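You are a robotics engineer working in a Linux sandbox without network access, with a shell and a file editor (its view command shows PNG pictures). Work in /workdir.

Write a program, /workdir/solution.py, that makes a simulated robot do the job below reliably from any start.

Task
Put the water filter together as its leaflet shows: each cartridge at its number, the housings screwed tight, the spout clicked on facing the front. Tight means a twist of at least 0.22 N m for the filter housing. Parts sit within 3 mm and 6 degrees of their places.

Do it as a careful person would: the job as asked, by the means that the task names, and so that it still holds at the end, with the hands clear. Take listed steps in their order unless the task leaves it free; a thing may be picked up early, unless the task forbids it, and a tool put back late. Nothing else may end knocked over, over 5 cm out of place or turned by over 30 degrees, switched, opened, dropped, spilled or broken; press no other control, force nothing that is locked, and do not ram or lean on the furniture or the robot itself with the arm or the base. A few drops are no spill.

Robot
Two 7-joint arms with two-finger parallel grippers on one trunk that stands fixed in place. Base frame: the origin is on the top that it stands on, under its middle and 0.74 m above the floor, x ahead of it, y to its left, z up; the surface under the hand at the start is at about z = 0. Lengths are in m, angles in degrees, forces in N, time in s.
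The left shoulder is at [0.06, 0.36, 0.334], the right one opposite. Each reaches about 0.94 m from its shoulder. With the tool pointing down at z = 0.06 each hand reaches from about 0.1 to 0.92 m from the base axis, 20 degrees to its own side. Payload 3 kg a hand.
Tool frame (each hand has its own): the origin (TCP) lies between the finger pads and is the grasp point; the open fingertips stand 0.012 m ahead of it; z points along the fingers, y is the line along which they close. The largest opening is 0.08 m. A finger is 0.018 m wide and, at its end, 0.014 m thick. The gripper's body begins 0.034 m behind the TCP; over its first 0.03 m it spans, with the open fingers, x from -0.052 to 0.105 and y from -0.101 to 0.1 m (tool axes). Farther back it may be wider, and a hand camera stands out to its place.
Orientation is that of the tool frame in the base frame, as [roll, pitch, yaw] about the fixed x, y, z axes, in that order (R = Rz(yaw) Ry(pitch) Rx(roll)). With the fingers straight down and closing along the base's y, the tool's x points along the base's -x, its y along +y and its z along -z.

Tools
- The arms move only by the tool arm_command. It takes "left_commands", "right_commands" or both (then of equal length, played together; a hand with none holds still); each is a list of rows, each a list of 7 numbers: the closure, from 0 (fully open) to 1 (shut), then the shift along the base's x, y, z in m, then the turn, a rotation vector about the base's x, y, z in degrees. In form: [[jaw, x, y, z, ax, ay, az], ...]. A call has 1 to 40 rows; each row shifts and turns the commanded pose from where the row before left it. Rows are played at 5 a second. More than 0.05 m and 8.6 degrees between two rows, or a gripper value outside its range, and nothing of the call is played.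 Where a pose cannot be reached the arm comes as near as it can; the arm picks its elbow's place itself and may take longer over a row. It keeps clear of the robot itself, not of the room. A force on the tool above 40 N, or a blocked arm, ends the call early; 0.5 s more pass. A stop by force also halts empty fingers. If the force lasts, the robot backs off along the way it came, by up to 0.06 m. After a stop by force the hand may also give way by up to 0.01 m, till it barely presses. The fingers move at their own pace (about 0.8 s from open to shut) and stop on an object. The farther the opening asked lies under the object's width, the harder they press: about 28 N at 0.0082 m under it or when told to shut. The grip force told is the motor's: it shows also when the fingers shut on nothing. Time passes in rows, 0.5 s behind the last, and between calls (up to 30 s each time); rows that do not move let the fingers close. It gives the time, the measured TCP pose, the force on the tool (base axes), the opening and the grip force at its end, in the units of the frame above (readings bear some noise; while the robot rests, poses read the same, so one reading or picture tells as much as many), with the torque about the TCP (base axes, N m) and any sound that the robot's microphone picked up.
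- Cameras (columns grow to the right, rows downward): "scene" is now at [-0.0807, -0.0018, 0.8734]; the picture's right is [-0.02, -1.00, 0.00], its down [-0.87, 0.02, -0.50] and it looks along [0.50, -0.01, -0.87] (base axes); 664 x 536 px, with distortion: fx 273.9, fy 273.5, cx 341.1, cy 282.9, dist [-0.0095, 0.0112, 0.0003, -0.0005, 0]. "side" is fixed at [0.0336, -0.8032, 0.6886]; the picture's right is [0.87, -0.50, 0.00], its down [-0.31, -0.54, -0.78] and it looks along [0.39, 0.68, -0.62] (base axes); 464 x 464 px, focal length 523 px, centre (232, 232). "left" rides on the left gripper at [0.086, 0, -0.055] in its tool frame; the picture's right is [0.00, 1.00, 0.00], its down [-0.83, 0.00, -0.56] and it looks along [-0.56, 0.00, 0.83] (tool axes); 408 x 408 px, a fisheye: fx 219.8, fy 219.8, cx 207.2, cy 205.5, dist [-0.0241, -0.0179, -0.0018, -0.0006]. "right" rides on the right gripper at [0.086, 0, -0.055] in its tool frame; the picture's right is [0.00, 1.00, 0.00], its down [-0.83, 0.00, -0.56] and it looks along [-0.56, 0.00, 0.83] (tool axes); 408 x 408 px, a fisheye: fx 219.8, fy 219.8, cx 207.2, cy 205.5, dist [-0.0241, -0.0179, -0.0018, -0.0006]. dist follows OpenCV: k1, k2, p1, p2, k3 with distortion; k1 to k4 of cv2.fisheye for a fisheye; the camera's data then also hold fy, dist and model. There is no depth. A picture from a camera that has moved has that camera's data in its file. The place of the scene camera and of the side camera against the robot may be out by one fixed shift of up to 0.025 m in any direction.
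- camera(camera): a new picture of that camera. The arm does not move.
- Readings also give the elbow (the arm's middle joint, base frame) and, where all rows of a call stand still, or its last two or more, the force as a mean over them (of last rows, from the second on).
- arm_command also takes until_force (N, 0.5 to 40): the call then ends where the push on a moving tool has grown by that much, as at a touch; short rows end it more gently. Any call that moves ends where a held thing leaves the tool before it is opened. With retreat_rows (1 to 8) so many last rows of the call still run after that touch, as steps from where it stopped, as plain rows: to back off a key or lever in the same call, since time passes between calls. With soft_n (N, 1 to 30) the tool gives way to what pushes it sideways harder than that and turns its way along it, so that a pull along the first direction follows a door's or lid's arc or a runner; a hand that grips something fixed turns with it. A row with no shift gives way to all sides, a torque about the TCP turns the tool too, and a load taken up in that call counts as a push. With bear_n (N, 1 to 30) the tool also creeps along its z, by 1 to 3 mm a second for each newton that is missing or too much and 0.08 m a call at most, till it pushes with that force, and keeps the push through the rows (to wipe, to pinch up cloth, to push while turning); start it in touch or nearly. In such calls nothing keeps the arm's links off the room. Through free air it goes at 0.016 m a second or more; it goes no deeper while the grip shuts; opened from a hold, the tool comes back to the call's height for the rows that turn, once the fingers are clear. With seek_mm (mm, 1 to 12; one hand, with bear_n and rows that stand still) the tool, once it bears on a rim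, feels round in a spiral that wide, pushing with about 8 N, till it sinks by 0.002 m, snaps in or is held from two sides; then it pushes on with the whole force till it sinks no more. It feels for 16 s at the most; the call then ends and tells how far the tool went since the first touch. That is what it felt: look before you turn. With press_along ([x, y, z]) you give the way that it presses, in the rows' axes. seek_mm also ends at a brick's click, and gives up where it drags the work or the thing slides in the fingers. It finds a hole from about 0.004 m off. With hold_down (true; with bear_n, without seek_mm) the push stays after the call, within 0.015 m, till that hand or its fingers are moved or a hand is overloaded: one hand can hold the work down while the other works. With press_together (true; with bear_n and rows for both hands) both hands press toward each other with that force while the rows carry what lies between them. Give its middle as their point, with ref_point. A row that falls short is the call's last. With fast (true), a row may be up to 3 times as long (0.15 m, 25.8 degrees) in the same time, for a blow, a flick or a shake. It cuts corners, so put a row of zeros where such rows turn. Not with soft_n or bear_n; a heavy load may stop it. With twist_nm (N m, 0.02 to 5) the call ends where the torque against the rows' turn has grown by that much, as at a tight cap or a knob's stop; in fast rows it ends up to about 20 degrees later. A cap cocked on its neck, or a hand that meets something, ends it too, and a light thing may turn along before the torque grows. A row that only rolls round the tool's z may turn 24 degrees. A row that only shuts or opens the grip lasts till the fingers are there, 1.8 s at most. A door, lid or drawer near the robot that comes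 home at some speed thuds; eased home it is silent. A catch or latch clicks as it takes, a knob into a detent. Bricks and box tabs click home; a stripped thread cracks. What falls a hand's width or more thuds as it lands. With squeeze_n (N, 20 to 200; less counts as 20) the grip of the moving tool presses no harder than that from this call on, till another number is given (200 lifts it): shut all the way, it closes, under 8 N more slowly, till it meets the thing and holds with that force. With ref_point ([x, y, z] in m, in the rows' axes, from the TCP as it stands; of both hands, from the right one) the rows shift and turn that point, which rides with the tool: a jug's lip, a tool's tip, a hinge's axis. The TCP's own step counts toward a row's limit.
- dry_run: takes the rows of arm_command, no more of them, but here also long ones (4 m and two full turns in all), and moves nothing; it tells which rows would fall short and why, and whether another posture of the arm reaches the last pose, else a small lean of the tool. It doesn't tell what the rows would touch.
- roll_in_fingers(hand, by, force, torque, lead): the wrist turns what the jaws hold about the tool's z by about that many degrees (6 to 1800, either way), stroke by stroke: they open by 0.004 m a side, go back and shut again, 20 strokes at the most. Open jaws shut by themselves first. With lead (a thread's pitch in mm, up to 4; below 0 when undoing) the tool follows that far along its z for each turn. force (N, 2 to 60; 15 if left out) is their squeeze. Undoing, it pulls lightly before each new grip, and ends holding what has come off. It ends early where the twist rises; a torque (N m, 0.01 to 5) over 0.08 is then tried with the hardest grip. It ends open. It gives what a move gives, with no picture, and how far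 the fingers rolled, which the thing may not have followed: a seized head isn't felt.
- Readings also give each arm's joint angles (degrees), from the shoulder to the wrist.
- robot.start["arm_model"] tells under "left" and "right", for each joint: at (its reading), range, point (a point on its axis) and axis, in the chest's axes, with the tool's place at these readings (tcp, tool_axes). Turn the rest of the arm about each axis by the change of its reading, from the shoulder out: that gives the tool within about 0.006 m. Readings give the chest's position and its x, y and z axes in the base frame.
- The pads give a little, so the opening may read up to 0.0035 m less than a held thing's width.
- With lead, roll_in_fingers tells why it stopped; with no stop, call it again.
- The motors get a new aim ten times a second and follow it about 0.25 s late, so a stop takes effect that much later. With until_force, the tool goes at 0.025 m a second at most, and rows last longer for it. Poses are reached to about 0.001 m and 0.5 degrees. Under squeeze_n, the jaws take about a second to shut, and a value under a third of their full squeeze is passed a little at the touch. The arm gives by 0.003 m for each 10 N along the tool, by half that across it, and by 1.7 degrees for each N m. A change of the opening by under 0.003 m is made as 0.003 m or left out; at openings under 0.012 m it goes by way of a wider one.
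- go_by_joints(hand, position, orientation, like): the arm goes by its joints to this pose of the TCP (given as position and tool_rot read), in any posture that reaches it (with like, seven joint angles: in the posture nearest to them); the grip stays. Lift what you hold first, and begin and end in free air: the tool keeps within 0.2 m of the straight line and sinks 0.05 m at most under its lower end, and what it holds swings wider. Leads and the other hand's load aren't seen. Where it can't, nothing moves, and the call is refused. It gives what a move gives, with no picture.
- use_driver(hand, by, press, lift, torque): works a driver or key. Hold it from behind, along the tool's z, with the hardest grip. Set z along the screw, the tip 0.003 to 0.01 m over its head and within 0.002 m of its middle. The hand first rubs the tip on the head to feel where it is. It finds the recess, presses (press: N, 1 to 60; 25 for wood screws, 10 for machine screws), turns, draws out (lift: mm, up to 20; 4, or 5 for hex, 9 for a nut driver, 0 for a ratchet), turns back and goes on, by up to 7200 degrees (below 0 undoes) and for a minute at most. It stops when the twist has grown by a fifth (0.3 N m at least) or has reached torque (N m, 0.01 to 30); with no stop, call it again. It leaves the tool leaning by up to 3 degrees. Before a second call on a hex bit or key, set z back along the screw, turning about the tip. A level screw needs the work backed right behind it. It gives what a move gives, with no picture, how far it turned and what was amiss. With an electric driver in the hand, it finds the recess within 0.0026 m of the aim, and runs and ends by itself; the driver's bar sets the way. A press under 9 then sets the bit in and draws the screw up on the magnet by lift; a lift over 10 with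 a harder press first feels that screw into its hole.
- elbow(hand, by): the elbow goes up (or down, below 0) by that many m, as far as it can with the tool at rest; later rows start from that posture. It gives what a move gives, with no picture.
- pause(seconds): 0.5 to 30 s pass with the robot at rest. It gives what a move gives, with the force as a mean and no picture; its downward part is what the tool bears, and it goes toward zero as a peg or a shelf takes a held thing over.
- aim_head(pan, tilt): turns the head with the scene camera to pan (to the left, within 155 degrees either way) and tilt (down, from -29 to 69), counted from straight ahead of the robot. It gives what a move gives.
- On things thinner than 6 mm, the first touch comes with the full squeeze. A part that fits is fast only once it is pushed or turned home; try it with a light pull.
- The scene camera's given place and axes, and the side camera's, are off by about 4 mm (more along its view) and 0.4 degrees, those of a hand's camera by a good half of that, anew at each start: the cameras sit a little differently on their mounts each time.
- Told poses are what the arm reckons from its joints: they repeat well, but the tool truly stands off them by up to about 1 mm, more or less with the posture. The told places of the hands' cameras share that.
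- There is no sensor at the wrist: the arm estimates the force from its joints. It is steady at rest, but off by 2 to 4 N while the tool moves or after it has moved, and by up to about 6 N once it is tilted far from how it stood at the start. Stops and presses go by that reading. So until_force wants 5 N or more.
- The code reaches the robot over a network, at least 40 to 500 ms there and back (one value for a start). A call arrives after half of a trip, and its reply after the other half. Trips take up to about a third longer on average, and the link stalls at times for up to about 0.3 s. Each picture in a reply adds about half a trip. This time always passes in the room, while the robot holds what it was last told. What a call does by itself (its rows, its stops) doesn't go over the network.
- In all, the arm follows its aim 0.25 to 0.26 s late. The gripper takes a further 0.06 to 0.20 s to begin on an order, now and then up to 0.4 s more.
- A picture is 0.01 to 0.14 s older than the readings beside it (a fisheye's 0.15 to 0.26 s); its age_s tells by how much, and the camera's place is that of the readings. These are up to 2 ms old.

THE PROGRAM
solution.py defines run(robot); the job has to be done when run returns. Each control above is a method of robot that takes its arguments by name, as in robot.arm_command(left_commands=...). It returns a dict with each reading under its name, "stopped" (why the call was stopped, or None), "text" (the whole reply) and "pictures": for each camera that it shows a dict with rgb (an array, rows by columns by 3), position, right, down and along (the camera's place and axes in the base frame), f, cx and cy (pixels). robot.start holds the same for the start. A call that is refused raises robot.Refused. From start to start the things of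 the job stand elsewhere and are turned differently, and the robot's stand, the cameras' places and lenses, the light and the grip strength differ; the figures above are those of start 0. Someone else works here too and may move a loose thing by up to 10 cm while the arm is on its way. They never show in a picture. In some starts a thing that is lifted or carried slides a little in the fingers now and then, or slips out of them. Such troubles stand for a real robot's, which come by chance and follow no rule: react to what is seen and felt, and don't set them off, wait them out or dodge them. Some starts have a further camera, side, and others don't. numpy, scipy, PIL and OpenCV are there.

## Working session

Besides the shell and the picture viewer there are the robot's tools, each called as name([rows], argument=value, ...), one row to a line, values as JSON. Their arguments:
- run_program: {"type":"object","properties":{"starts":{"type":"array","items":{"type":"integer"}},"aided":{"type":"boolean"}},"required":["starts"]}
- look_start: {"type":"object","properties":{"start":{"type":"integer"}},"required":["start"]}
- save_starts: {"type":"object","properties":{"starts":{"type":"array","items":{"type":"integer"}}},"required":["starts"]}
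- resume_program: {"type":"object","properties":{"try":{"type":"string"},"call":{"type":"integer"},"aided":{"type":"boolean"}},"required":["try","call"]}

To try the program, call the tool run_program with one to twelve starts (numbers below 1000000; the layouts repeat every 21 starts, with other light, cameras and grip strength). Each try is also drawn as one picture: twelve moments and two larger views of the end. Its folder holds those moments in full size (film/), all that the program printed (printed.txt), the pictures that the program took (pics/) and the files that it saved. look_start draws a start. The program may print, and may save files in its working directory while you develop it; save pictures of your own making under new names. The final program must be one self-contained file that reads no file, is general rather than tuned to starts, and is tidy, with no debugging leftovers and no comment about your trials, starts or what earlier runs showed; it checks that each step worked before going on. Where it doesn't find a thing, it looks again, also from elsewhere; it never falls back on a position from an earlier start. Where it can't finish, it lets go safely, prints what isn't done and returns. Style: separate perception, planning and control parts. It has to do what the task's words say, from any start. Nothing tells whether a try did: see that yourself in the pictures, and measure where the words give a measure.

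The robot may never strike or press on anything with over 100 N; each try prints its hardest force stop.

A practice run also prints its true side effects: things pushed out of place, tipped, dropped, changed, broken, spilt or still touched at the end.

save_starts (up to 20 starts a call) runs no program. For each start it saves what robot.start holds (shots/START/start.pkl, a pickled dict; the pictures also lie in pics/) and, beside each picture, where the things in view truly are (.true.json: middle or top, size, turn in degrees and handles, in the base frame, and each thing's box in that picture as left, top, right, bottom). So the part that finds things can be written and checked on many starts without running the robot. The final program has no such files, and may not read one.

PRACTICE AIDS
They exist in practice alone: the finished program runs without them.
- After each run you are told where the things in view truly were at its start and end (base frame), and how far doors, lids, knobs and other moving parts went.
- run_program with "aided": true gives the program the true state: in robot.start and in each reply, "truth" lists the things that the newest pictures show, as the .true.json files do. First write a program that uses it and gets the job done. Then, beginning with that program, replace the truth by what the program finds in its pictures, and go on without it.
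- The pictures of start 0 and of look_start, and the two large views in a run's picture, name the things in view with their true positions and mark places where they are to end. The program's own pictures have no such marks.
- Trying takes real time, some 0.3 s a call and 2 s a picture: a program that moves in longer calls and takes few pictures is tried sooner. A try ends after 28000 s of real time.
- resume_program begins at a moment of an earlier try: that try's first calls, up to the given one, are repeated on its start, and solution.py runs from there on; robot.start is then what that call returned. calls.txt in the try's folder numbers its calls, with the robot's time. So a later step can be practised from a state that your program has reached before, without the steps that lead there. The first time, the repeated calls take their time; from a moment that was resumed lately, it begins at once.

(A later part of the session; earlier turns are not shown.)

```bash
cd /workdir; sed -n 300,574p src/d_perception.py
```

```text
        for attitudes in attitudes_of(kind):
            stances = [shift(z * Z - attitude[:3, :3] @ points.mean(0)) @ attitude
                       for z in heights[level] + np.arange(-8, 9) * CELL for attitude in attitudes]
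            stances = [stance for stance in stances if Thing(kind, stance).floor > -0.004]
            yield from near.guesses(kind, stances, known, 1) if stances else []

    def fittest(self, guesses, known):
        """The few of many guesses whose edges the nearest views bear out best."""
        found = [fit(guess, sorted(self.views, key=lambda view: length(view.pose[:3, 3] - guess.middle))[:3],
                     known, ON_TABLE, 0.008, stride=3) for guess in guesses if is_possible(guess, known)]
        return [thing for thing, _ in sorted(found, key=lambda pair: -pair[1])[:10]]

    def on_deck(self, kind, known):
        """Guesses for a pale thing that lies or stands on the base, where only its edges give it away."""
        spots = carry(known[0].pose, grid(np.linspace(-0.048, 0.048, 7), BODY_MIDDLE + np.linspace(-0.152, 0.152, 20), DECK))
        yaws = range(0, 180 if kind.symmetric else 360, 22)
        stances = [turn(Z, yaw) @ kind.lying for yaw in yaws] + [np.eye(4)]
        return self.fittest([Thing(kind, shift(spot) @ stance) for spot in spots for stance in stances], known)

    def askew(self, kind, known, unseen):
        """Judged guesses for a fallen thing that does not rest plainly on the table. They count a little less."""
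        if kind is SPOUT:
            raised = [turn(Z, yaw) @ kind.lying @ turn(Z, roll) for yaw in range(0, 360, 12) for roll in (0, 40, -40)]
            guesses = self.fittest(self.guesses(kind, raised, known, 12), known)
        else:
            guesses = list(self.leaning(kind, known))
        if unseen and kind.colours[0][0] in PALE:
            guesses += self.on_deck(kind, known)
        if kind is SPOUT:
            guesses = self.fittest([Thing(kind, guess.pose @ turn(Z, roll)) for guess in guesses for roll in range(0, 360, 20)], known)
        found = [judged(fit(guess, self.views, known, ASKEW, 0.008)[0], self.views, known, ASKEW, 0.004) for guess in guesses]
        return [(0.75 * merit, thing) for merit, thing in found]

    def find(self, kind, known, expected=None, fallen=False):
        """The thing of that kind that the views bear out best, or None. An expected one is given some preference."""
        def possible(judgements):
            return [(merit, thing) for merit, thing in judgements if is_possible(thing, known)]

        count = 4 if kind.colours[0][0] in PALE else 2
        guesses = [guess for stances in stances_of(kind, fallen) for guess in self.guesses(kind, stances, known, count)]
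        guesses += [guess.reversed() for guess in guesses if kind is HOUSING and 45 < guess.lean < 135]
        found = possible(judged(guess, self.views, known, ON_TABLE, 0.008) for guess in guesses)
        if best_of(found):
            found += possible(judged(guess, self.views, known, ON_TABLE, 0.004) for guess in nudged(best_of(found)))
        if expected:
            merit, thing = judged(expected, self.views, known, ON_TABLE, 0.004)
            found.append((1.5 * merit, thing))
        if fallen and len(self.views) > 2 and not best_of(found, BEYOND_DOUBT):
            found += possible(self.askew(kind, known, unseen=not best_of(found, SURE_MERIT)))
        thing = best_of(found)
        return thing.reversed() if thing and fallen and is_reversed(thing, self.views, known) else thing


def stances_of(kind, fallen):
    """Groups of poses, with the middle over the origin, in which a thing may rest; a fallen one has more of them."""
    def spun(pose, yaws):
        return [turn(Z, yaw) @ pose for yaw in yaws]

    if kind in (BASE, LEAFLET):
        return [spun(np.eye(4), range(-30, 31, 3))]
    if kind is REST:
        return [spun(np.eye(4), range(-90, 90, 4))]
    if kind is SPOUT:
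        return [spun(pose, range(0, 360, 12)) for pose in [np.eye(4)] + LYING_SPOUTS]
    floors = (0, REST_TOP, DECK) if fallen or kind is RING else (0,)
    ends = [np.eye(4)] + [kind.inverted] * (kind is HOUSING and fallen)
    standing = [[shift(0, 0, floor) @ end] for floor in floors for end in ends]
    return standing if kind is RING or kind is CAP and not fallen else standing + [spun(kind.lying, range(0, 360, 12))]


def attitudes_of(kind):
    """Orientations of a round thing, in groups of the same lean."""
    return [[turn(Z, yaw) @ turn(Y, lean) for yaw in np.linspace(0, 360, int(18 * np.sin(np.radians(lean))) + 2)[1:]]
            for lean in range(0, 181 if kind is HOUSING else 91, 15)]


def is_reversed(thing, views, known):
    """Whether a part that has the same outline either way round shows its top where its foot was taken to be."""
    if thing.kind is CAP:
        return sum(hollow_on_top(thing, view, known) for view in views) > 0
    return thing.kind in CARTRIDGES and number_near_foot(thing, views, known)


def hollow_on_top(cap, view, known):
    """A vote, the stronger the closer the view, by the dark inner wall that shows within the rim of a cap's open end."""
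    eye = carry(inverse(cap.pose), view.pose[:3, 3])
    face = (eye[2] > 0) * CAP.height * Z
    far_side = ring_of(36)[ring_of(36) @ unit(eye * (1, 1, 0)) < 0.1]
    points = carry(cap.pose, np.multiply.outer(CAP_RIM + CAP_HOLLOW, far_side) + face)
    shown = view.shows(points.reshape(-1, 3), known).reshape(points.shape[:2]).all(0)
    if shown.sum() < 6 or length(eye - face) > 0.3 or abs(unit(eye - face)[2]) < 0.3:
        return 0.0
    shades = np.log(view.sample(view.rgb[..., 0], view.project(points[:, shown])) + 0.05)
    hollow = np.median(shades[:len(CAP_RIM)].max(0) - shades[len(CAP_RIM):].min(0)) > 0.08
    return (1 if hollow == (eye[2] > 0) else -1) / length(eye) ** 2


def number_near_foot(thing, views, known):
    """Whether a cartridge's printed number, which sits nearer to its top, shows nearer to its foot."""
    spokes, steps = ring_of(60), []
    for view, levels in itertools.product(views, (NUMBER_TOP, thing.kind.height - NUMBER_TOP)):
        points = carry(thing.pose, spokes * thing.kind.radius + levels[:, None, None] * Z)
        sight = view.pose[:3, 3] - points
        usable = (np.sum(unit(sight) * (spokes @ thing.pose[:3, :3].T), -1) > 0.3) & (length(sight) < 0.35)
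        usable &= view.shows(points.reshape(-1, 3), known).reshape(usable.shape)
        shades = np.log(view.sample(view.rgb.mean(-1), view.project(points)) + 0.05)
        bends = np.abs(np.roll(shades, 2, 1) - 2 * shades + np.roll(shades, -2, 1))
        steps.append(bends[usable & np.roll(usable, 2, 1) & np.roll(usable, -2, 1)])
    upper, lower = np.concatenate(steps[::2]), np.concatenate(steps[1::2])
    return min(len(upper), len(lower)) > 20 and lower.mean() > 1.5 * upper.mean() + 0.02


def nudged(thing):
    """Other starts for a fit, which may otherwise hang on a highlight or a shadow."""
    return [Thing(thing.kind, shift(0.005 * spoke) @ thing.pose) for spoke in ring_of(4)]


def is_possible(thing, known):
    """Whether a thing would be clear of the known ones, with something to rest on or to lean against."""
    points = np.maximum(carry(thing.pose, thing.kind.flesh), (-np.inf, -np.inf, 0.006))
    if thing.kind is not LEAFLET and nearest_surface(known + POST, points).min() < -0.003:
        return False
    if thing.floor < 0.008 and not thing.is_askew:
        return True
    balls = load_balls(thing)
    return (nearest_surface(known + POST, balls[:, :3]) - balls[:, 3]).min() < 0.007


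def judged(guess, views, known, spread, doubt, pivot=None):
    """The merit of a guess once it is fitted, from 0 to 1, and the fitted thing.

    Colour helps to search the table for a grey thing but says little from close by; there its edges count twice.
    So they do where glare has washed out the colour of a part that is only being followed.
    """
    thing, support = fit(guess, views, known, spread, doubt, pivot)
    if spread != ON_TABLE and thing.kind.colours[0][0] in PALE:
        return support ** 2, thing
    score, sight = colour_score(thing, views, known)
    return max(score, support if spread in (AT_REST, PROPPED) else 0) * support * ramp(sight, 0.1, 0.4), thing


def best_of(judgements, least=LEAST_MERIT):
    merit, thing = max(judgements, key=lambda pair: pair[0], default=(0.0, None))
    return thing if merit > least else None


def find_in_hand(load, tool, view):
    """A held part's pose in the tool's frame, as the hand's own camera shows it, or None."""
    if load.kind is RING:
        slides, spread, pivot = RING_SLIDES, RING_IN_HAND, tool @ shift(load.middle * (1, 0, 1))
    else:
        foot, axis = load.pose[:3, 3], unit(load.pose[:3, 2] * (1, 0, 1))
        slides, spread = SLIDES + ([] if load.kind.symmetric else [turn(Z, 10), turn(Z, -10)]), IN_HAND
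        pivot = tool @ frame(foot - axis * (foot @ axis), np.c_[np.cross(Y, axis), Y, axis])
    found = [judged(Thing(load.kind, pivot @ slide @ inverse(pivot) @ tool @ load.pose), [view], [], spread, 0.003, pivot)
             for slide in slides]
    thing = best_of(found + [(1.3 * found[0][0], found[0][1])])
    return thing and Thing(load.kind, inverse(tool) @ thing.pose)


def is_in_hand(load, tool, view):
    """Whether the hand's own camera shows a part just there in the tool's frame."""
    return judged(Thing(load.kind, tool @ load.pose), [view], [], ON_SEAT[:2] + (0.001, 2.0, 2.0, 1.0), 0.002)[0] > 0.4


class Scene:
    """What stands on the table, as far as the pictures have shown it."""

    def __init__(self):
        self.base, self.fixtures, self.loose, self.filled, self.fallen = None, [], [], [], set()

    def place_of(self, seat):
        return self.base.pose @ seat.pose

    def mounted(self, but=None):
        return [Thing(seat.kind, self.place_of(seat)) for seat in self.filled if seat is not but]

    def things(self, but=None):
        if not self.base:
            return []
        return [thing for thing in [self.base] + self.fixtures + self.loose if thing is not but] + self.mounted(but)

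    def find_fixtures(self, views):
        sweep = Sweep(views)
        base = sweep.find(BASE, [], self.base)
        leaflet = base and sweep.find(LEAFLET, [base], *self.fixtures[:1])
        if not leaflet:
            raise Lost("the base and its leaflet were not seen")
        self.base, self.fixtures = base, [leaflet]

    def calibrate(self, camera, views):
        """Finds how a camera sits on its hand, from views of the base from several sides."""
        for doubt in (0.008, 0.003):
            self.base, _ = fit(self.base, views, self.mounted(), ON_TABLE, doubt, camera=camera)

    def find_parts(self, views, held):
        """Looks for all parts that are neither mounted nor held, the surest colours first. Tells whether any is missing."""
        self.find_fixtures(views)
        sweep, self.loose = Sweep(views), []
        self.fixtures += filter(None, [sweep.find(REST, self.things())])
        wanted = [seat.kind for seat in SEATS if seat not in self.filled]
        for kind in held:
            wanted.remove(kind)
        for kind in sorted(wanted, key=SEARCH_ORDER.index):
            part = sweep.find(kind, self.things(), fallen=kind in self.fallen)
            seats = [seat for seat in self.open_seats() if seat.kind is kind and kind in self.fallen
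                     and (sits_on(part, self.place_of(seat)) if part else self.inspect(seat, views))]
            if seats:
                self.filled.append(seats[0])
            elif part:
                self.loose.append(part)
        return len(self.loose) + len(self.filled) + len(held) < len(SEATS)

    def strays(self, before):
        """The places of those parts of a kind that has been dropped which are not where one was before."""
        return [part.middle for part in self.loose if part.kind in self.fallen
                and all(length(part.middle - old.middle) > 0.015 for old in before if old.kind is part.kind)]

    def open_seats(self):
        """The seats on which a falling part could have come to rest as it should."""
        empty = [seat for seat in SEATS if seat not in self.filled]
        return [seat for seat in empty if seat.kind is empty[0].kind]

    def track(self, part, view):
        """Brings a loose part's pose up to date, and forgets the part if it is nowhere near."""
        others, spread, fallen = self.things(but=part), PROPPED if part.is_askew else AT_REST, part.kind in self.fallen
        found = (best_of([judged(guess, [view], others, spread, 0.004) for guess in [part] + nudged(part)], SURE_MERIT)
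                 or Sweep([view], part.middle, 0.13).find(part.kind, others, part, fallen))
        if not found:
            self.loose.remove(part)
            raise Lost(f"the {part.kind.name} is no longer where it was")
        part.pose = (found.reversed() if fallen and is_reversed(found, [view], others) else found).pose

    def track_neighbours(self, middle, view, held=()):
        """Follows the loose parts around a place if they have plainly left their spots."""
        for part in self.loose:
            others = self.things(but=part) + list(held)
            if length(part.middle - middle) < 0.25:
                score, sight = colour_score(part, [view], others)
                if sight > 0.6 and score < 0.15:
                    found = Sweep([view], part.middle, 0.13).find(part.kind, others, part)
                    part.pose = found.pose if found else part.pose

    def track_base(self, view, held=()):
        """Brings the base's pose up to date, if enough of it is in sight."""
        others = self.things(but=self.base) + list(held)
        if len(visible_edges(self.base, view, others)[0]) >= 25:
            base, support = fit(self.base, [view], others, BASE_AT_REST, 0.003)
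            if support < 0.35:
                raise Lost("the base is not where it was")
            self.base = base

    def inspect(self, seat, views):
        """The part on a seat, with its pose in the seat's frame, or None if there is none."""
        place = self.place_of(seat)
        guesses = [Thing(seat.kind, place @ stance) for stance in stances_on(seat)]
        thing = best_of([judged(guess, views, self.things(but=seat), ON_SEAT, 0.003) for guess in guesses])
        return thing and Thing(seat.kind, inverse(place) @ thing.pose)


def sits_on(part, place):
    """Whether a part has come to rest on a seat so that it only needs working down."""
    x, y, z = carry(inverse(place), part.middle) - part.kind.middle
    facing = part.kind.symmetric or angle_between(part.pose[:3, 0], place[:3, 0]) < 4
    return facing and np.hypot(x, y) < 0.007 and -0.004 < z < 0.02 and part.lean < (35 if part.kind is RING else 12)


def stances_on(seat):
    """Poses, in a seat's frame, in which a part may have come to rest on it."""
    if seat.kind is RING:
        cocked = shift(0, 0, 0.0095) @ turn(Y, 20) @ shift(-RING.middle)
        return [np.eye(4), shift(0, 0, NECK_TOP - DECK)] + [turn(Z, yaw) @ cocked for yaw in range(0, 360, 45)]
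    return [shift(0, 0, height) @ turn(Z, yaw) for height in (0, 0.006, 0.012) for yaw in (0, 8, -8)]
```

```bash
cd /workdir; grep -n "STOP" runs/049_start44/log.txt | grep -v "until_force\|twist" | cut -c1-330 | head -20; cat dev/calls.sh dev/events.sh dev/brief.sh; cat dev/rec.py | head -70
```

```text
989:1259.7     . #655 arm l 1 x [0. 0. 0. 0. 0. 0.]  -> [269.1 114.2 136. ] [179.9  -0.3  88.6] F [-0.9  3.4 -1. ] Mz -0.14 gap 55.5 1.0 STOP stopped in row 1 (left hand): the force on the tool passed its limit at 46 N (the readings are from after the  
1013:1294.7     . #674 arm l 3 x [ 0.  0.  0.  0. -0. -1.]  -> [271.  117.2 136.1] [179.9   0.1 -92. ] F [-7.1  2.3  1.2] Mz -0.58 gap 51.9 27.3 STOP stopped in row 2 (left hand): the force on the tool passed its limit at 48 N (the readings are from after the  
1017:1299.4     . #678 arm l 1 x [0. 0. 0. 0. 0. 0.] {'squeeze_n': 40} -> [270.3 116.4 136. ] [-180.     0.1  -90.3] F [-1.1 -0.4  1.3] Mz 0.04 gap 51.6 27.9 STOP stopped in row 1 (left hand): the force on the tool passed its limit at 40 N (the readings are from after the  
1204:1628.1     . #820 arm r 3 x [ 0.  0.  0. -0.  0. -1.]  -> [267.8  25.4 135.9] [179.8   0.  -91.6] F [-10.   -6.8   4. ] Mz 0.24 gap 51.0 27.8 STOP stopped in row 3 (right hand): the force on the tool passed its limit at 71 N (the readings are from after the 
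#!/bin/bash
# calls.sh run t0 t1 [width]
awk -v a=$2 -v b=$3 '$1>=a && $1<=b' $1/log.txt | grep -vE "cam [lr]" | sed -E "s/ +/ /g; s/STOP stopped in row/STOP/; s/\(right hand\): |\(left hand\): //; s/ q \[[^]]*\]//; s/the force on the tool changed by as much as was asked.*/force/; s/; the commanded pose.*//; s/\[ /[/g; s/ \]/]/g; s/'//g; s/(-?0\. )+0\.\]/0]/; s/true tilt/tt/" | cut -c1-${4:-190}
#!/bin/bash
# setbacks and outcomes only
for r in "$@"; do echo "== $r"; grep -E "^ *[0-9.]+ +((ring|cartridge|cap|housing) [123]|spout|Stopped|Not done|Clearing up|The water)[:  ]|Traceback|Error|heard.*(thud|crack)" $r/log.txt | grep -v "^ *[0-9.]* *[>=]" | sed -E "s/ +/ /g; s/stopped( in row [0-9]+)? \((left|right) hand\): //; s/; the commanded.*//; s/^( [0-9.]+) \. (#[0-9]+).*(thud|crack).*/\1 \2 \3/" | cut -c1-${W:-150}; done
#!/bin/bash
# the log without the single calls, but with stops
grep -vE '^ *[0-9.]+ +\. #' "$1/log.txt" | sed -E 's/ q \[[^]]*\]//; s/ +/ /g' | grep -vE "> (pick_up|insert|secure|lower)|track_base" | cut -c1-${2:-170}
exec(open('/workdir/dev/offline.py').read())
KINDS={k.name:k for k in [BASE,LEAFLET,REST,RING,CAP,HOUSING,SPOUT]+CARTRIDGES}
NAMES={'ring':'sealing','cartridge 1':'sediment','cartridge 2':'carbon','cartridge 3':'block','cap':'end cap','housing':'housing','spout':'spout','base':'base','rest':'rest','leaflet':'leaflet'}
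def centre(t):
    if t.kind is SPOUT: return carry(t.pose,np.array([-0.0245,0,0.0315]))
    if t.kind is BASE: return carry(t.pose,np.array([0,-0.0152,0.03]))
    if t.kind is LEAFLET: return carry(t.pose,np.array([0.0965,0,0.133]))
    return t.middle
class Run:
        s.path=path; s.record,s.looks=pickle.load(open(path+'/record.pkl','rb'))
        s.cams={h:Camera(s.record[0][2]['pictures'][h]) for h in HANDS}
        for l in s.looks: s.cams[l['hand']].error=l['error']
        s.by={l['index']:l for l in s.looks}
    def un(s,ts): return [Thing(KINDS[n],p.copy()) for n,p in ts]
    def scene(s,i):
        l=s.by[i]; sc=Scene(); b=s.un(l['base']); sc.base=b[0] if b else None
        sc.fixtures=s.un(l['fixtures']); sc.loose=s.un(l['loose']); sc.filled=[SEATS[k] for k in l['filled']]; return sc
    def held(s,i): return s.un(s.by[i]['held'])
    def raw(s,i): return s.record[i][2]['pictures'][s.by[i]['hand']]
    def view(s,i):
        l=s.by[i]; v=View(s.raw(i),s.cams[l['hand']],l['body'],s.scene(i).things()+s.held(i)); v.index=i; return v
    def truth(s,i): return s.record[i][2].get('truth') or []
    def tagged(s,word,survey=None): return [l['index'] for l in s.looks if l['stack'] and word in l['stack'][-1] and survey in (None,l['survey'])]
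    def err(s,t,idx):
        c=[x for i in np.atleast_1d(idx) for x in s.truth(i) if NAMES[t.kind.name] in x['name']]
        if not c: return np.full(3,np.nan),None
        x=min(c,key=lambda x:length(np.array(x['centre'])-centre(t))); return (centre(t)-x['centre'])*1e3,x
def sheet(ims,cols=3,name='v/a.png'):
    h=max(i.shape[0] for i in ims); w=max(i.shape[1] for i in ims); rows=-(-len(ims)//cols); out=np.zeros((rows*h,cols*w,3),np.uint8)
    for k,i in enumerate(ims): out[k//cols*h:k//cols*h+i.shape[0],k%cols*w:k%cols*w+i.shape[1]]=i
    cv2.imwrite('/workdir/'+name,out[...,::-1])
def label(im,text): im=np.ascontiguousarray(im); cv2.putText(im,text,(3,14),0,0.45,(0,255,255),1,cv2.LINE_AA); return im
def look_at(R,t):
    now=0
    for i,(n,k,rep) in enumerate(R.record):
        if isinstance(rep,dict): now=rep.get('time_s',now)
        if i in R.by and now>=t: return i
```

```bash
cd /workdir; dev/calls.sh runs/049_start44 1590 1660 230; sed -n 1204p runs/049_start44/log.txt
```

```text
1599.2 . #804 arm r 40 x [0. 0. -1.9 -0.6 -0.1 -234.] {twist_nm: 0.45} -> [270.1 26. 135.1] [-180. -0.1 -174.1] F [0.7 2.3 -5.9] Mz 0.01 gap 51.9 27.8 
1601.5 . #805 arm r 1 x [0] -> [270.1 26.2 132.9] [-180. -0.1 -174.1] F [-1.1 -0.8 0.4] Mz 0.04 gap 63.0 0.0 
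1604.7 . #806 arm r 12 x [0. 0. 4.1 0.4 0. 234.2] -> [270.1 26. 140.4] [-179.8 -0.2 60.2] F [-0.9 -0.4 1.1] Mz 0.13 gap 63.0 0.0 
1605.5 . #807 arm r 1 x [0.2 0.1 -2.7 -0.2 -0.1 -0.2] {until_force: 12} -> [270.3 26.5 137.9] [-180. 0.2 60.] F [-0.8 -0.1 0.2] Mz 0.09 gap 63.0 0.1 
1606.5 . #808 arm r 1 x [0.1 -0.3 -0.7 0.1 -0.1 -0.] {until_force: 12} -> [270.2 26.4 137.1] [-180. 0.2 60.] F [-0.3 -0.3 -0.4] Mz 0.09 gap 63.0 0.0 
1608.2 . #809 arm r 1 x [0] {squeeze_n: 40} -> [270.3 26.3 137.2] [179.8 -0.4 59.9] F [-1.2 0. -0.2] Mz 0.08 gap 51.3 27.9 
1613.5 . #810 arm r 23 x [0. 0. -1.1 0.9 0.6 -133.8] {twist_nm: 0.45} -> [270.1 26. 136.2] [179.9 0.1 -73.9] F [-0.5 -0.4 0.6] Mz 0.1 gap 51.3 27.8 
1615.4 . #811 arm r 3 x [0. 0. 0. -0. 0. -2.] -> [270.1 26. 136.1] [179.9 0.3 -76.1] F [-1.5 -0.9 0.7] Mz 0.12 gap 51.3 27.5 
1617.4 . #812 arm r 3 x [0. 0. 0. -0. 0. -2.] -> [270.1 26. 136.1] [179.9 0.3 -77.9] F [0.2 -0.3 -2.8] Mz 0.03 gap 51.3 28.4 
1618.7 . #813 arm r 3 x [0. 0. 0. -0. 0. -2.] -> [270.1 26. 136.1] [179.9 0.2 -79.9] F [1. -1.1 -3.5] Mz 0.15 gap 51.3 28.2 
1619.9 . #814 arm r 3 x [0. 0. 0. -0. 0. -2.] -> [270.1 26. 136.1] [179.9 0.2 -81.9] F [1.2 0. -4.2] Mz 0.11 gap 51.3 27.8 
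1621.1 . #815 arm r 3 x [0. 0. 0. -0. 0. -2.] -> [270. 26. 136.1] [179.9 0.2 -83.7] F [0.2 0.2 -3.9] Mz 0.18 gap 51.3 27.8 
1622.3 . #816 arm r 3 x [0. 0. 0. -0. 0. -2.] -> [270. 26. 136.] [179.9 0.1 -85.9] F [0.1 0.3 -5.1] Mz 0.18 gap 51.3 28.1 
1623.5 . #817 arm r 3 x [0. 0. 0. -0. 0. -2.] -> [270. 26. 136.] [179.9 0.1 -87.7] F [1.8 -0.1 -5.4] Mz 0.04 gap 51.3 28.2 
1624.9 . #818 arm r 3 x [0. 0. 0. -0. 0. -2.] -> [270. 26. 136.] [179.9 0.1 -89.3] F [3.3 1.4 -8.7] Mz 0.21 gap 51.3 27.8 
1626.2 . #819 arm r 3 x [0. 0. 0. -0. 0. -2.] -> [270. 26. 136.] [179.9 0.1 -90.7] F [1.5 -0.1 -4.9] Mz 0.51 gap 51.3 27.7 
1628.1 . #820 arm r 3 x [0. 0. 0. -0. 0. -1.] -> [267.8 25.4 135.9] [179.8 0. -91.6] F [-10. -6.8 4.] Mz 0.24 gap 51.0 27.8 STOP 3 the force on the tool passed its limit at 71 N (the readings are from after the 
1629.6 . #821 arm r 1 x [0] -> [264.8 25.6 136.3] [-179.8 0. -91.5] F [-10. -4.1 -0.2] Mz -0.09 gap 61.5 0.0 
1634.2 . #822 arm r 16 x [0. 0. 0. -0. 0. -0.] -> [269.4 25.4 133.4] [179.9 0. -92.] F [-0.8 -2.5 1.4] Mz -0.1 gap 63.0 0.0 
1637.4 . #823 arm r 13 x [0. 0. 25. 0] {until_force: 10} -> [268.9 24.9 157.9] [179.9 0. -92.] F [-1.3 -0.7 -1.8] Mz -0.04 gap 63.0 0.1 
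1638.6 . #824 arm r 3 x [0.1 -0. 70] -> [268.4 25.3 227.9] [179.9 0. -92.] F [-0.1 -0.6 -1.9] Mz 0.17 gap 63.0 0.1 
1639.7 . #825 go_ r -> [269.8 26.3 209.1] [-180. 0. -90.1] F [-1.1 -1.2 0.1] Mz 0.16 gap 63.0 0.1 
1641.0 . #827 arm r 1 x [0] -> [270. 26. 208.9] [-180. 0. -90.1] F [-1.1 -1.7 0.1] Mz 0.18 gap 0.0 21.9 
1642.8 . #828 arm r 6 x [0.4 0.2 -29.9 0. 0. 0.1] {until_force: 9} -> [270.9 26.5 178.9] [-180. 0. -90.1] F [-0.9 -1.4 -0.7] Mz 0.05 gap 0.0 22.4 
1646.0 . #829 arm r 13 x [0. 0. -25. 0] {until_force: 7} -> [271. 26.4 159.] [-180. 0. -90.1] F [-0.7 -1.5 0.5] Mz 0.06 gap 0.0 21.8 STOP 13 force
1647.2 . #830 arm r 3 x [0. 0. 70] -> [270.5 26.3 228.7] [-180. 0.1 -90.1] F [-1.2 -0.4 0.2] Mz 0.03 gap 0.0 22.2 
1647.2 = gauge 0.0 (0.2s)
1647.2 housing 2: the housing is not down and tight
1647.2 > recover 
1647.2 > secure housing 2
1647.2 > screw housing 2
1647.2 = screwing <right [270.4 26.2 137.] tilt 0 yaw -120 cost 484> 255 (0.3s)
1651.8 . #831 go_ r -> [270.2 26.5 227.] [-179.8 -0.2 60.] F [-1.9 -1.2 -0.2] Mz 0.08 gap 0.0 21.6 
1653.4 . #833 arm r 1 x [0] -> [270.2 26.5 226.9] [-179.8 -0.2 59.9] F [-1.8 -1.2 -0.1] Mz 0.08 gap 63.0 0.1 
1655.0 . #834 arm r 5 x [0.2 -0.3 -54.9 -0.3 -0.1 0.1] -> [270.1 26.1 171.7] [179.9 0.4 59.9] F [-0.5 -1.3 -0.6] Mz -0.05 gap 63.0 0.0 
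1655.0 = track_base base at [266.4 10.7 30.] lean 0.0 yaw -0.3 | err [0.4 -0.3 -0.] tt 0 yaw 0.0 (0.1s)
1657.3 . #836 arm r 7 x [-3.7 -0.2 -34.7 0.4 -0.1 0.1] {until_force: 9} -> [266.4 26.3 137.1] [-179.9 0. 60.] F [-1.3 -1. 0.3] Mz 0.09 gap 63.0 0.0 
1658.8 . #837 arm r 1 x [0] {squeeze_n: 40} -> [266.8 26. 137.1] [-179.9 0. 60.] F [-2.2 -1.2 1.1] Mz 0.33 gap 51.6 27.8 
1660.0 . #838 arm r 3 x [0. 0. 0. -0. 0. -2.] -> [266.8 26. 137.1] [-179.9 -0.2 59.2] F [-0.7 -1.3 0.3] Mz 0.42 gap 51.6 28.1 
1628.1     . #820 arm r 3 x [ 0.  0.  0. -0.  0. -1.]  -> [267.8  25.4 135.9] [179.8   0.  -91.6] F [-10.   -6.8   4. ] Mz 0.24 gap 51.0 27.8 STOP stopped in row 3 (right hand): the force on the tool passed its limit at 71 N (the readings are from after the 
```

```bash
cd /workdir; dev/calls.sh runs/049_start44 1225 1330 230; for r in runs/04[1-9]*; do echo $r $(grep -o "passed its limit at [0-9]* N" $r/log.txt | awk '{print $5}' | tr '\n' ' '); done
```

```text
1232.0 . #637 arm l 40 x [0. 0. -1.9 -0.5 -1.6 -234.] {twist_nm: 0.45} -> [268.8 113. 135.5] [-179.9 0.6 5.4] F [-3.8 -3.3 0.5] Mz -0.01 gap 51.3 27.9 
1233.0 . #638 arm l 1 x [0] -> [270.1 112.9 137.9] [179.6 0.7 5.8] F [-3. -0.3 -1.6] Mz -0.05 gap 63.3 0.1 
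1236.1 . #639 arm l 12 x [0. 0. -0.9 2.7 1.9 234.3] -> [269.9 113.5 136.] [179.6 -1.1 -119.4] F [0.6 0.1 0.2] Mz -0.04 gap 63.3 0.1 
1236.9 . #640 arm l 1 x [0.2 0.2 0.8 0.6 -0.7 -0.5] {until_force: 12} -> [270.5 113.3 137.1] [180. 0. -120.6] F [-1.9 0.6 0.3] Mz -0.1 gap 63.3 0.2 
1238.4 . #641 arm l 1 x [0] {squeeze_n: 40} -> [270.1 113.5 137.1] [179.9 0. -120.6] F [-2.2 -0.9 0.2] Mz -0.07 gap 51.6 28.2 
1243.7 . #642 arm l 23 x [0. 0. -1.1 -0.2 0.1 -132.9] {twist_nm: 0.45} -> [270.2 112.4 135.9] [-180. -0.1 106.4] F [-0.7 -5.5 0.1] Mz -0.07 gap 51.6 27.8 
1244.9 . #643 arm l 3 x [0. 0. 0. -0. 0. -2.] -> [270.1 112.4 135.9] [180. -0.1 104.4] F [0.8 -5.5 0.5] Mz -0.05 gap 51.6 27.6 
1246.1 . #644 arm l 3 x [0. 0. 0. -0. 0. -2.] -> [270.1 112.4 135.9] [180. -0.1 102.4] F [0.3 -5.4 1.3] Mz -0.09 gap 51.6 27.4 
1247.3 . #645 arm l 3 x [0. 0. 0. -0. 0. -2.] -> [270.1 112.4 135.9] [180. -0.1 100.3] F [-0.3 -4.1 2.] Mz -0.09 gap 51.6 28.3 
1248.5 . #646 arm l 3 x [0. 0. 0. -0. 0. -2.] -> [270.1 112.4 135.9] [-179.9 -0.1 98.4] F [-0.2 -5.1 1.] Mz -0.03 gap 51.6 27.9 
1249.8 . #647 arm l 3 x [0. 0. 0. -0. 0. -2.] -> [270. 112.4 135.8] [-179.9 0. 96.6] F [-0.3 -5. 3.2] Mz -0.12 gap 51.6 28.3 
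1251.0 . #648 arm l 3 x [0. 0. 0. -0. -0. -2.] -> [269.8 112.4 135.8] [-179.9 -0.1 94.7] F [-0.7 -6. 1.1] Mz -0.04 gap 51.6 28.9 
1252.2 . #649 arm l 3 x [0. 0. 0. -0. 0. -2.] -> [269.8 112.4 135.8] [-179.9 -0.1 92.9] F [-3.6 -6.7 0.3] Mz 0.22 gap 51.6 27.9 
1253.4 . #650 arm l 3 x [0. 0. 0. -0. 0. -1.] -> [269.8 112.4 135.8] [-179.9 -0.2 91.9] F [-4.6 -6. 1.6] Mz 0.24 gap 51.6 27.6 
1254.7 . #651 arm l 3 x [0. 0. 0. -0. 0. -1.] -> [269.8 112.5 135.8] [-179.9 -0.2 91.3] F [-5.2 -4.9 1.2] Mz 0.26 gap 51.6 27.5 
1255.9 . #652 arm l 3 x [0. 0. 0. -0. 0. -1.] -> [269.8 112.5 135.8] [-179.9 -0.2 90.5] F [-4.2 -5. 1.6] Mz 0.32 gap 51.6 27.9 
1257.1 . #653 arm l 3 x [0. 0. 0. -0. 0. -1.] -> [269.5 113.3 135.9] [-179.9 -0.3 89.] F [-8. -0.2 3.8] Mz 0.26 gap 51.6 27.8 
1258.3 . #654 arm l 3 x [0. 0. 0. -0. 0. -1.] -> [269.5 113.3 135.9] [-179.9 -0.3 88.7] F [-1.8 -4.9 -1.8] Mz 0.95 gap 51.6 28.5 
1259.7 . #655 arm l 1 x [0] -> [269.1 114.2 136.] [179.9 -0.3 88.6] F [-0.9 3.4 -1.] Mz -0.14 gap 55.5 1.0 STOP 1 the force on the tool passed its limit at 46 N (the readings are from after the 
1263.9 . #656 arm l 16 x [0. 0. 0. -0. -0. -0.] -> [269.1 113.4 136.3] [180. -0.5 88.9] F [-0.8 -1. 1.1] Mz 0.0 gap 62.4 0.0 
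1267.2 . #657 arm l 13 x [0. 0. 25. 0] {until_force: 10} -> [268.7 113.7 160.9] [180. -0.5 88.9] F [-1.1 0.1 -0.7] Mz -0.01 gap 62.4 0.1 
1269.6 . #658 go_ l -> [459.9 420.5 360.4] [179.9 -22.1 -179.8] F [-1.1 -0.2 -1.2] Mz -0.11 gap 62.4 0.0 
1271.7 . #659 go_ r -> [269.8 114.1 209.1] [180. -0.1 -75.1] F [-1.4 -0.9 -0.3] Mz 0.08 gap 69.9 0.0 
1273.4 . #661 arm r 1 x [0] -> [270.2 113.8 209.] [-180. 0. -75.2] F [-1.1 -1.1 -0.1] Mz 0.08 gap 0.0 20.7 
1275.5 . #662 arm r 7 x [-0.1 -0.1 -30. 0. 0. 0.2] {until_force: 9} -> [270. 113.8 179.2] [179.9 0. -74.7] F [-0.9 -2.1 0.5] Mz 0.07 gap 0.0 20.0 
1278.8 . #663 arm r 13 x [0. 0. -25. 0] {until_force: 7} -> [270.2 113.9 158.9] [179.9 0. -74.7] F [-2.7 -0.3 1.2] Mz 0.13 gap 0.0 20.6 STOP 13 force
1280.0 . #664 arm r 3 x [0.1 0. 70] -> [269.7 113.5 228.6] [179.9 0. -74.7] F [0. -0.9 -1.] Mz 0.01 gap 0.0 20.1 
1280.0 = gauge -0.1 (0.2s)
1280.0 housing 1: the housing is not down and tight
1280.0 > recover 
1280.0 > secure housing 1
1280.0 > screw housing 1
1280.0 = screwing <left [270.1 113.7 137.] tilt 0 yaw 90 cost 258> 265 (0.3s)
1282.1 . #665 go_ r -> [459.6 -421.2 360.3] [179.7 -21.6 179.8] F [-0.4 0.1 0.6] Mz 0.02 gap 0.0 20.5 
1284.2 . #666 go_ l -> [369.5 168.9 340.6] [177.4 -11.7 -142.5] F [-1.6 -1.2 -0.3] Mz -0.1 gap 62.4 0.1 
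1286.3 . #667 go_ l -> [270.3 113.7 227.2] [180. 0.2 -89.9] F [-0.7 -1.4 1.1] Mz -0.05 gap 62.4 0.1 
1288.1 . #669 arm l 5 x [-0.2 0. -55.2 -0.2 -0. -0.1] -> [270. 113.4 172.3] [179.9 -0.2 -90.1] F [-0.9 0.7 0.8] Mz -0.03 gap 62.4 0.1 
1288.1 = track_base base at [271.3 10.7 30.] lean 0.0 yaw -0.6 | err [0.3 0.7 -0.] tt 0 yaw -1.0 (0.0s)
1290.6 . #671 arm l 8 x [2.5 2.5 -35.3 0.2 -0.1 0.1] {until_force: 9} -> [272.3 116.4 136.9] [179.9 -0.2 -90.1] F [-0.4 0.9 1.9] Mz -0.09 gap 62.4 0.1 
1292.5 . #672 arm l 1 x [0] {squeeze_n: 40} -> [272.3 116.4 136.5] [179.6 -0.1 -90.1] F [-1.3 -3.4 2.3] Mz -0.28 gap 51.9 28.1 
1293.7 . #673 arm l 3 x [0. 0. 0. -0. -0. -2.] -> [272. 116.5 136.2] [-180. 0. -91.4] F [0.8 -0.5 0.3] Mz 0.51 gap 51.9 28.2 
1294.7 . #674 arm l 3 x [0. 0. 0. 0. -0. -1.] -> [271. 117.2 136.1] [179.9 0.1 -92.] F [-7.1 2.3 1.2] Mz -0.58 gap 51.9 27.3 STOP 2 the force on the tool passed its limit at 48 N (the readings are from after the 
1296.7 . #675 arm l 1 x [0] -> [270.7 117.3 136.1] [180. 0.1 -91.8] F [-0.4 0.6 -0.3] Mz 0.02 gap 62.7 0.1 
1297.5 . #676 arm l 1 x [0. 0. 0.9 -0. -0. 1.7] -> [271.7 116.5 137.4] [179.9 0.1 -90.] F [-0.6 -0.7 2.2] Mz 0.0 gap 62.7 0.1 
1298.4 . #677 arm l 1 x [0.6 -0.5 -0.3 -0.1 -0.1 -0.] {until_force: 12} -> [272.2 116.1 137.1] [179.9 0.1 -90.] F [0.1 0.5 2.] Mz 0.03 gap 62.7 0.0 
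1299.4 . #678 arm l 1 x [0] {squeeze_n: 40} -> [270.3 116.4 136.] [-180. 0.1 -90.3] F [-1.1 -0.4 1.3] Mz 0.04 gap 51.6 27.9 STOP 1 the force on the tool passed its limit at 40 N (the readings are from after the 
1300.6 . #679 arm l 3 x [0. 0. 0. 0. 0. -2.] -> [270.2 116.4 136.] [180. 0.1 -91.1] F [-1.7 -2.2 -0.4] Mz 0.75 gap 51.6 27.8 
1301.8 . #680 arm l 3 x [0. 0. 0. 0. 0. -1.] -> [270.2 116.2 136.] [180. 0.2 -92.2] F [-2.3 -2.6 1.] Mz 0.62 gap 51.6 27.9 
1302.8 . #681 arm l 1 x [0] -> [270.2 116.2 135.9] [-180. 0.2 -93.2] F [-2. -1.6 2.1] Mz 0.02 gap 62.7 0.1 
1306.1 . #682 arm l 13 x [0. 0. 25. 0] {until_force: 10} -> [269.8 116.4 160.4] [-180. 0.2 -93.2] F [-1. 0.9 -0.8] Mz -0.04 gap 62.7 0.1 
1308.2 . #683 go_ l -> [380.3 147.8 293.3] [178.1 -12.7 -145.] F [-0.5 -0.8 0.] Mz -0.12 gap 62.7 0.1 
1310.3 . #684 go_ l -> [460. 420.3 360.3] [-179.7 -21.9 -179.9] F [-1. -0.8 0.6] Mz -0.06 gap 62.7 0.0 
1313.2 . #685 go_ r -> [272.2 116.1 209.1] [179.9 -0.2 -14.7] F [-0.5 -2.5 -0.9] Mz 0.12 gap 0.0 20.3 
1315.4 . #687 arm r 7 x [0.3 -0.2 -30.1 0.1 0.2 -0.3] {until_force: 9} -> [272. 115.6 178.7] [-179.7 -0.1 -15.3] F [-0.1 -0.6 0.4] Mz -0.01 gap 0.0 20.9 
1318.7 . #688 arm r 13 x [0. 0. -25. 0] {until_force: 7} -> [272.2 116.1 159.1] [-179.7 0. -15.3] F [-1.6 -0.8 2.3] Mz 0.0 gap 0.0 20.5 STOP 13 force
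1320.0 . #689 arm r 3 x [-0.1 -0.4 70] -> [271.5 115.4 228.7] [179.9 0.3 -15.3] F [0. 0.3 0.4] Mz 0.01 gap 0.0 20.8 
1320.0 = gauge 0.1 (0.2s)
1320.0 > complete housing 2
1320.0 = next_pick <left [240.6 -271.9 90.9] tilt -15 yaw -135 cost 283> (5.1s)
1320.0 > pick_up <left [240.6 -271.9 90.9] tilt -15 yaw -135 cost 283>
1326.1 . #690 arm l 1 x [0] -> [460. 420.1 360.1] [-179.8 -21.8 -179.9] F [-0.8 -1. 0.6] Mz -0.09 gap 69.6 0.0 
1329.0 . #691 go_ r -> [459.6 -420.5 360.2] [179.9 -21.8 179.9] F [0.3 0.7 -1.4] Mz 0.01 gap 0.0 20.4 
runs/041_start1 44 44 47 48
runs/041_start11
runs/041_start12
runs/041_start13 75
runs/041_start3 45 45
runs/041_start4
runs/041_start6
runs/041_start9
runs/042_start14 41 62
runs/042_start15 44 41
runs/042_start16
runs/042_start17
runs/042_start18 40
runs/042_start19 40
runs/043_start20
runs/043_start26
runs/043_start35
runs/043_start36
runs/043_start37
runs/043_start38
runs/043_start39
runs/043_start40 52
runs/044_start20
runs/045_start20
runs/046_start41
runs/046_start62
runs/047_start28 40 40 41
runs/047_start29
runs/047_start30
runs/047_start31
runs/047_start32
runs/047_start33
runs/048_start0
runs/048_start5
runs/049_start43 40 40
runs/049_start44 46 48 40 71
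runs/049_start45
runs/049_start46
runs/049_start48
runs/049_start49 42
```

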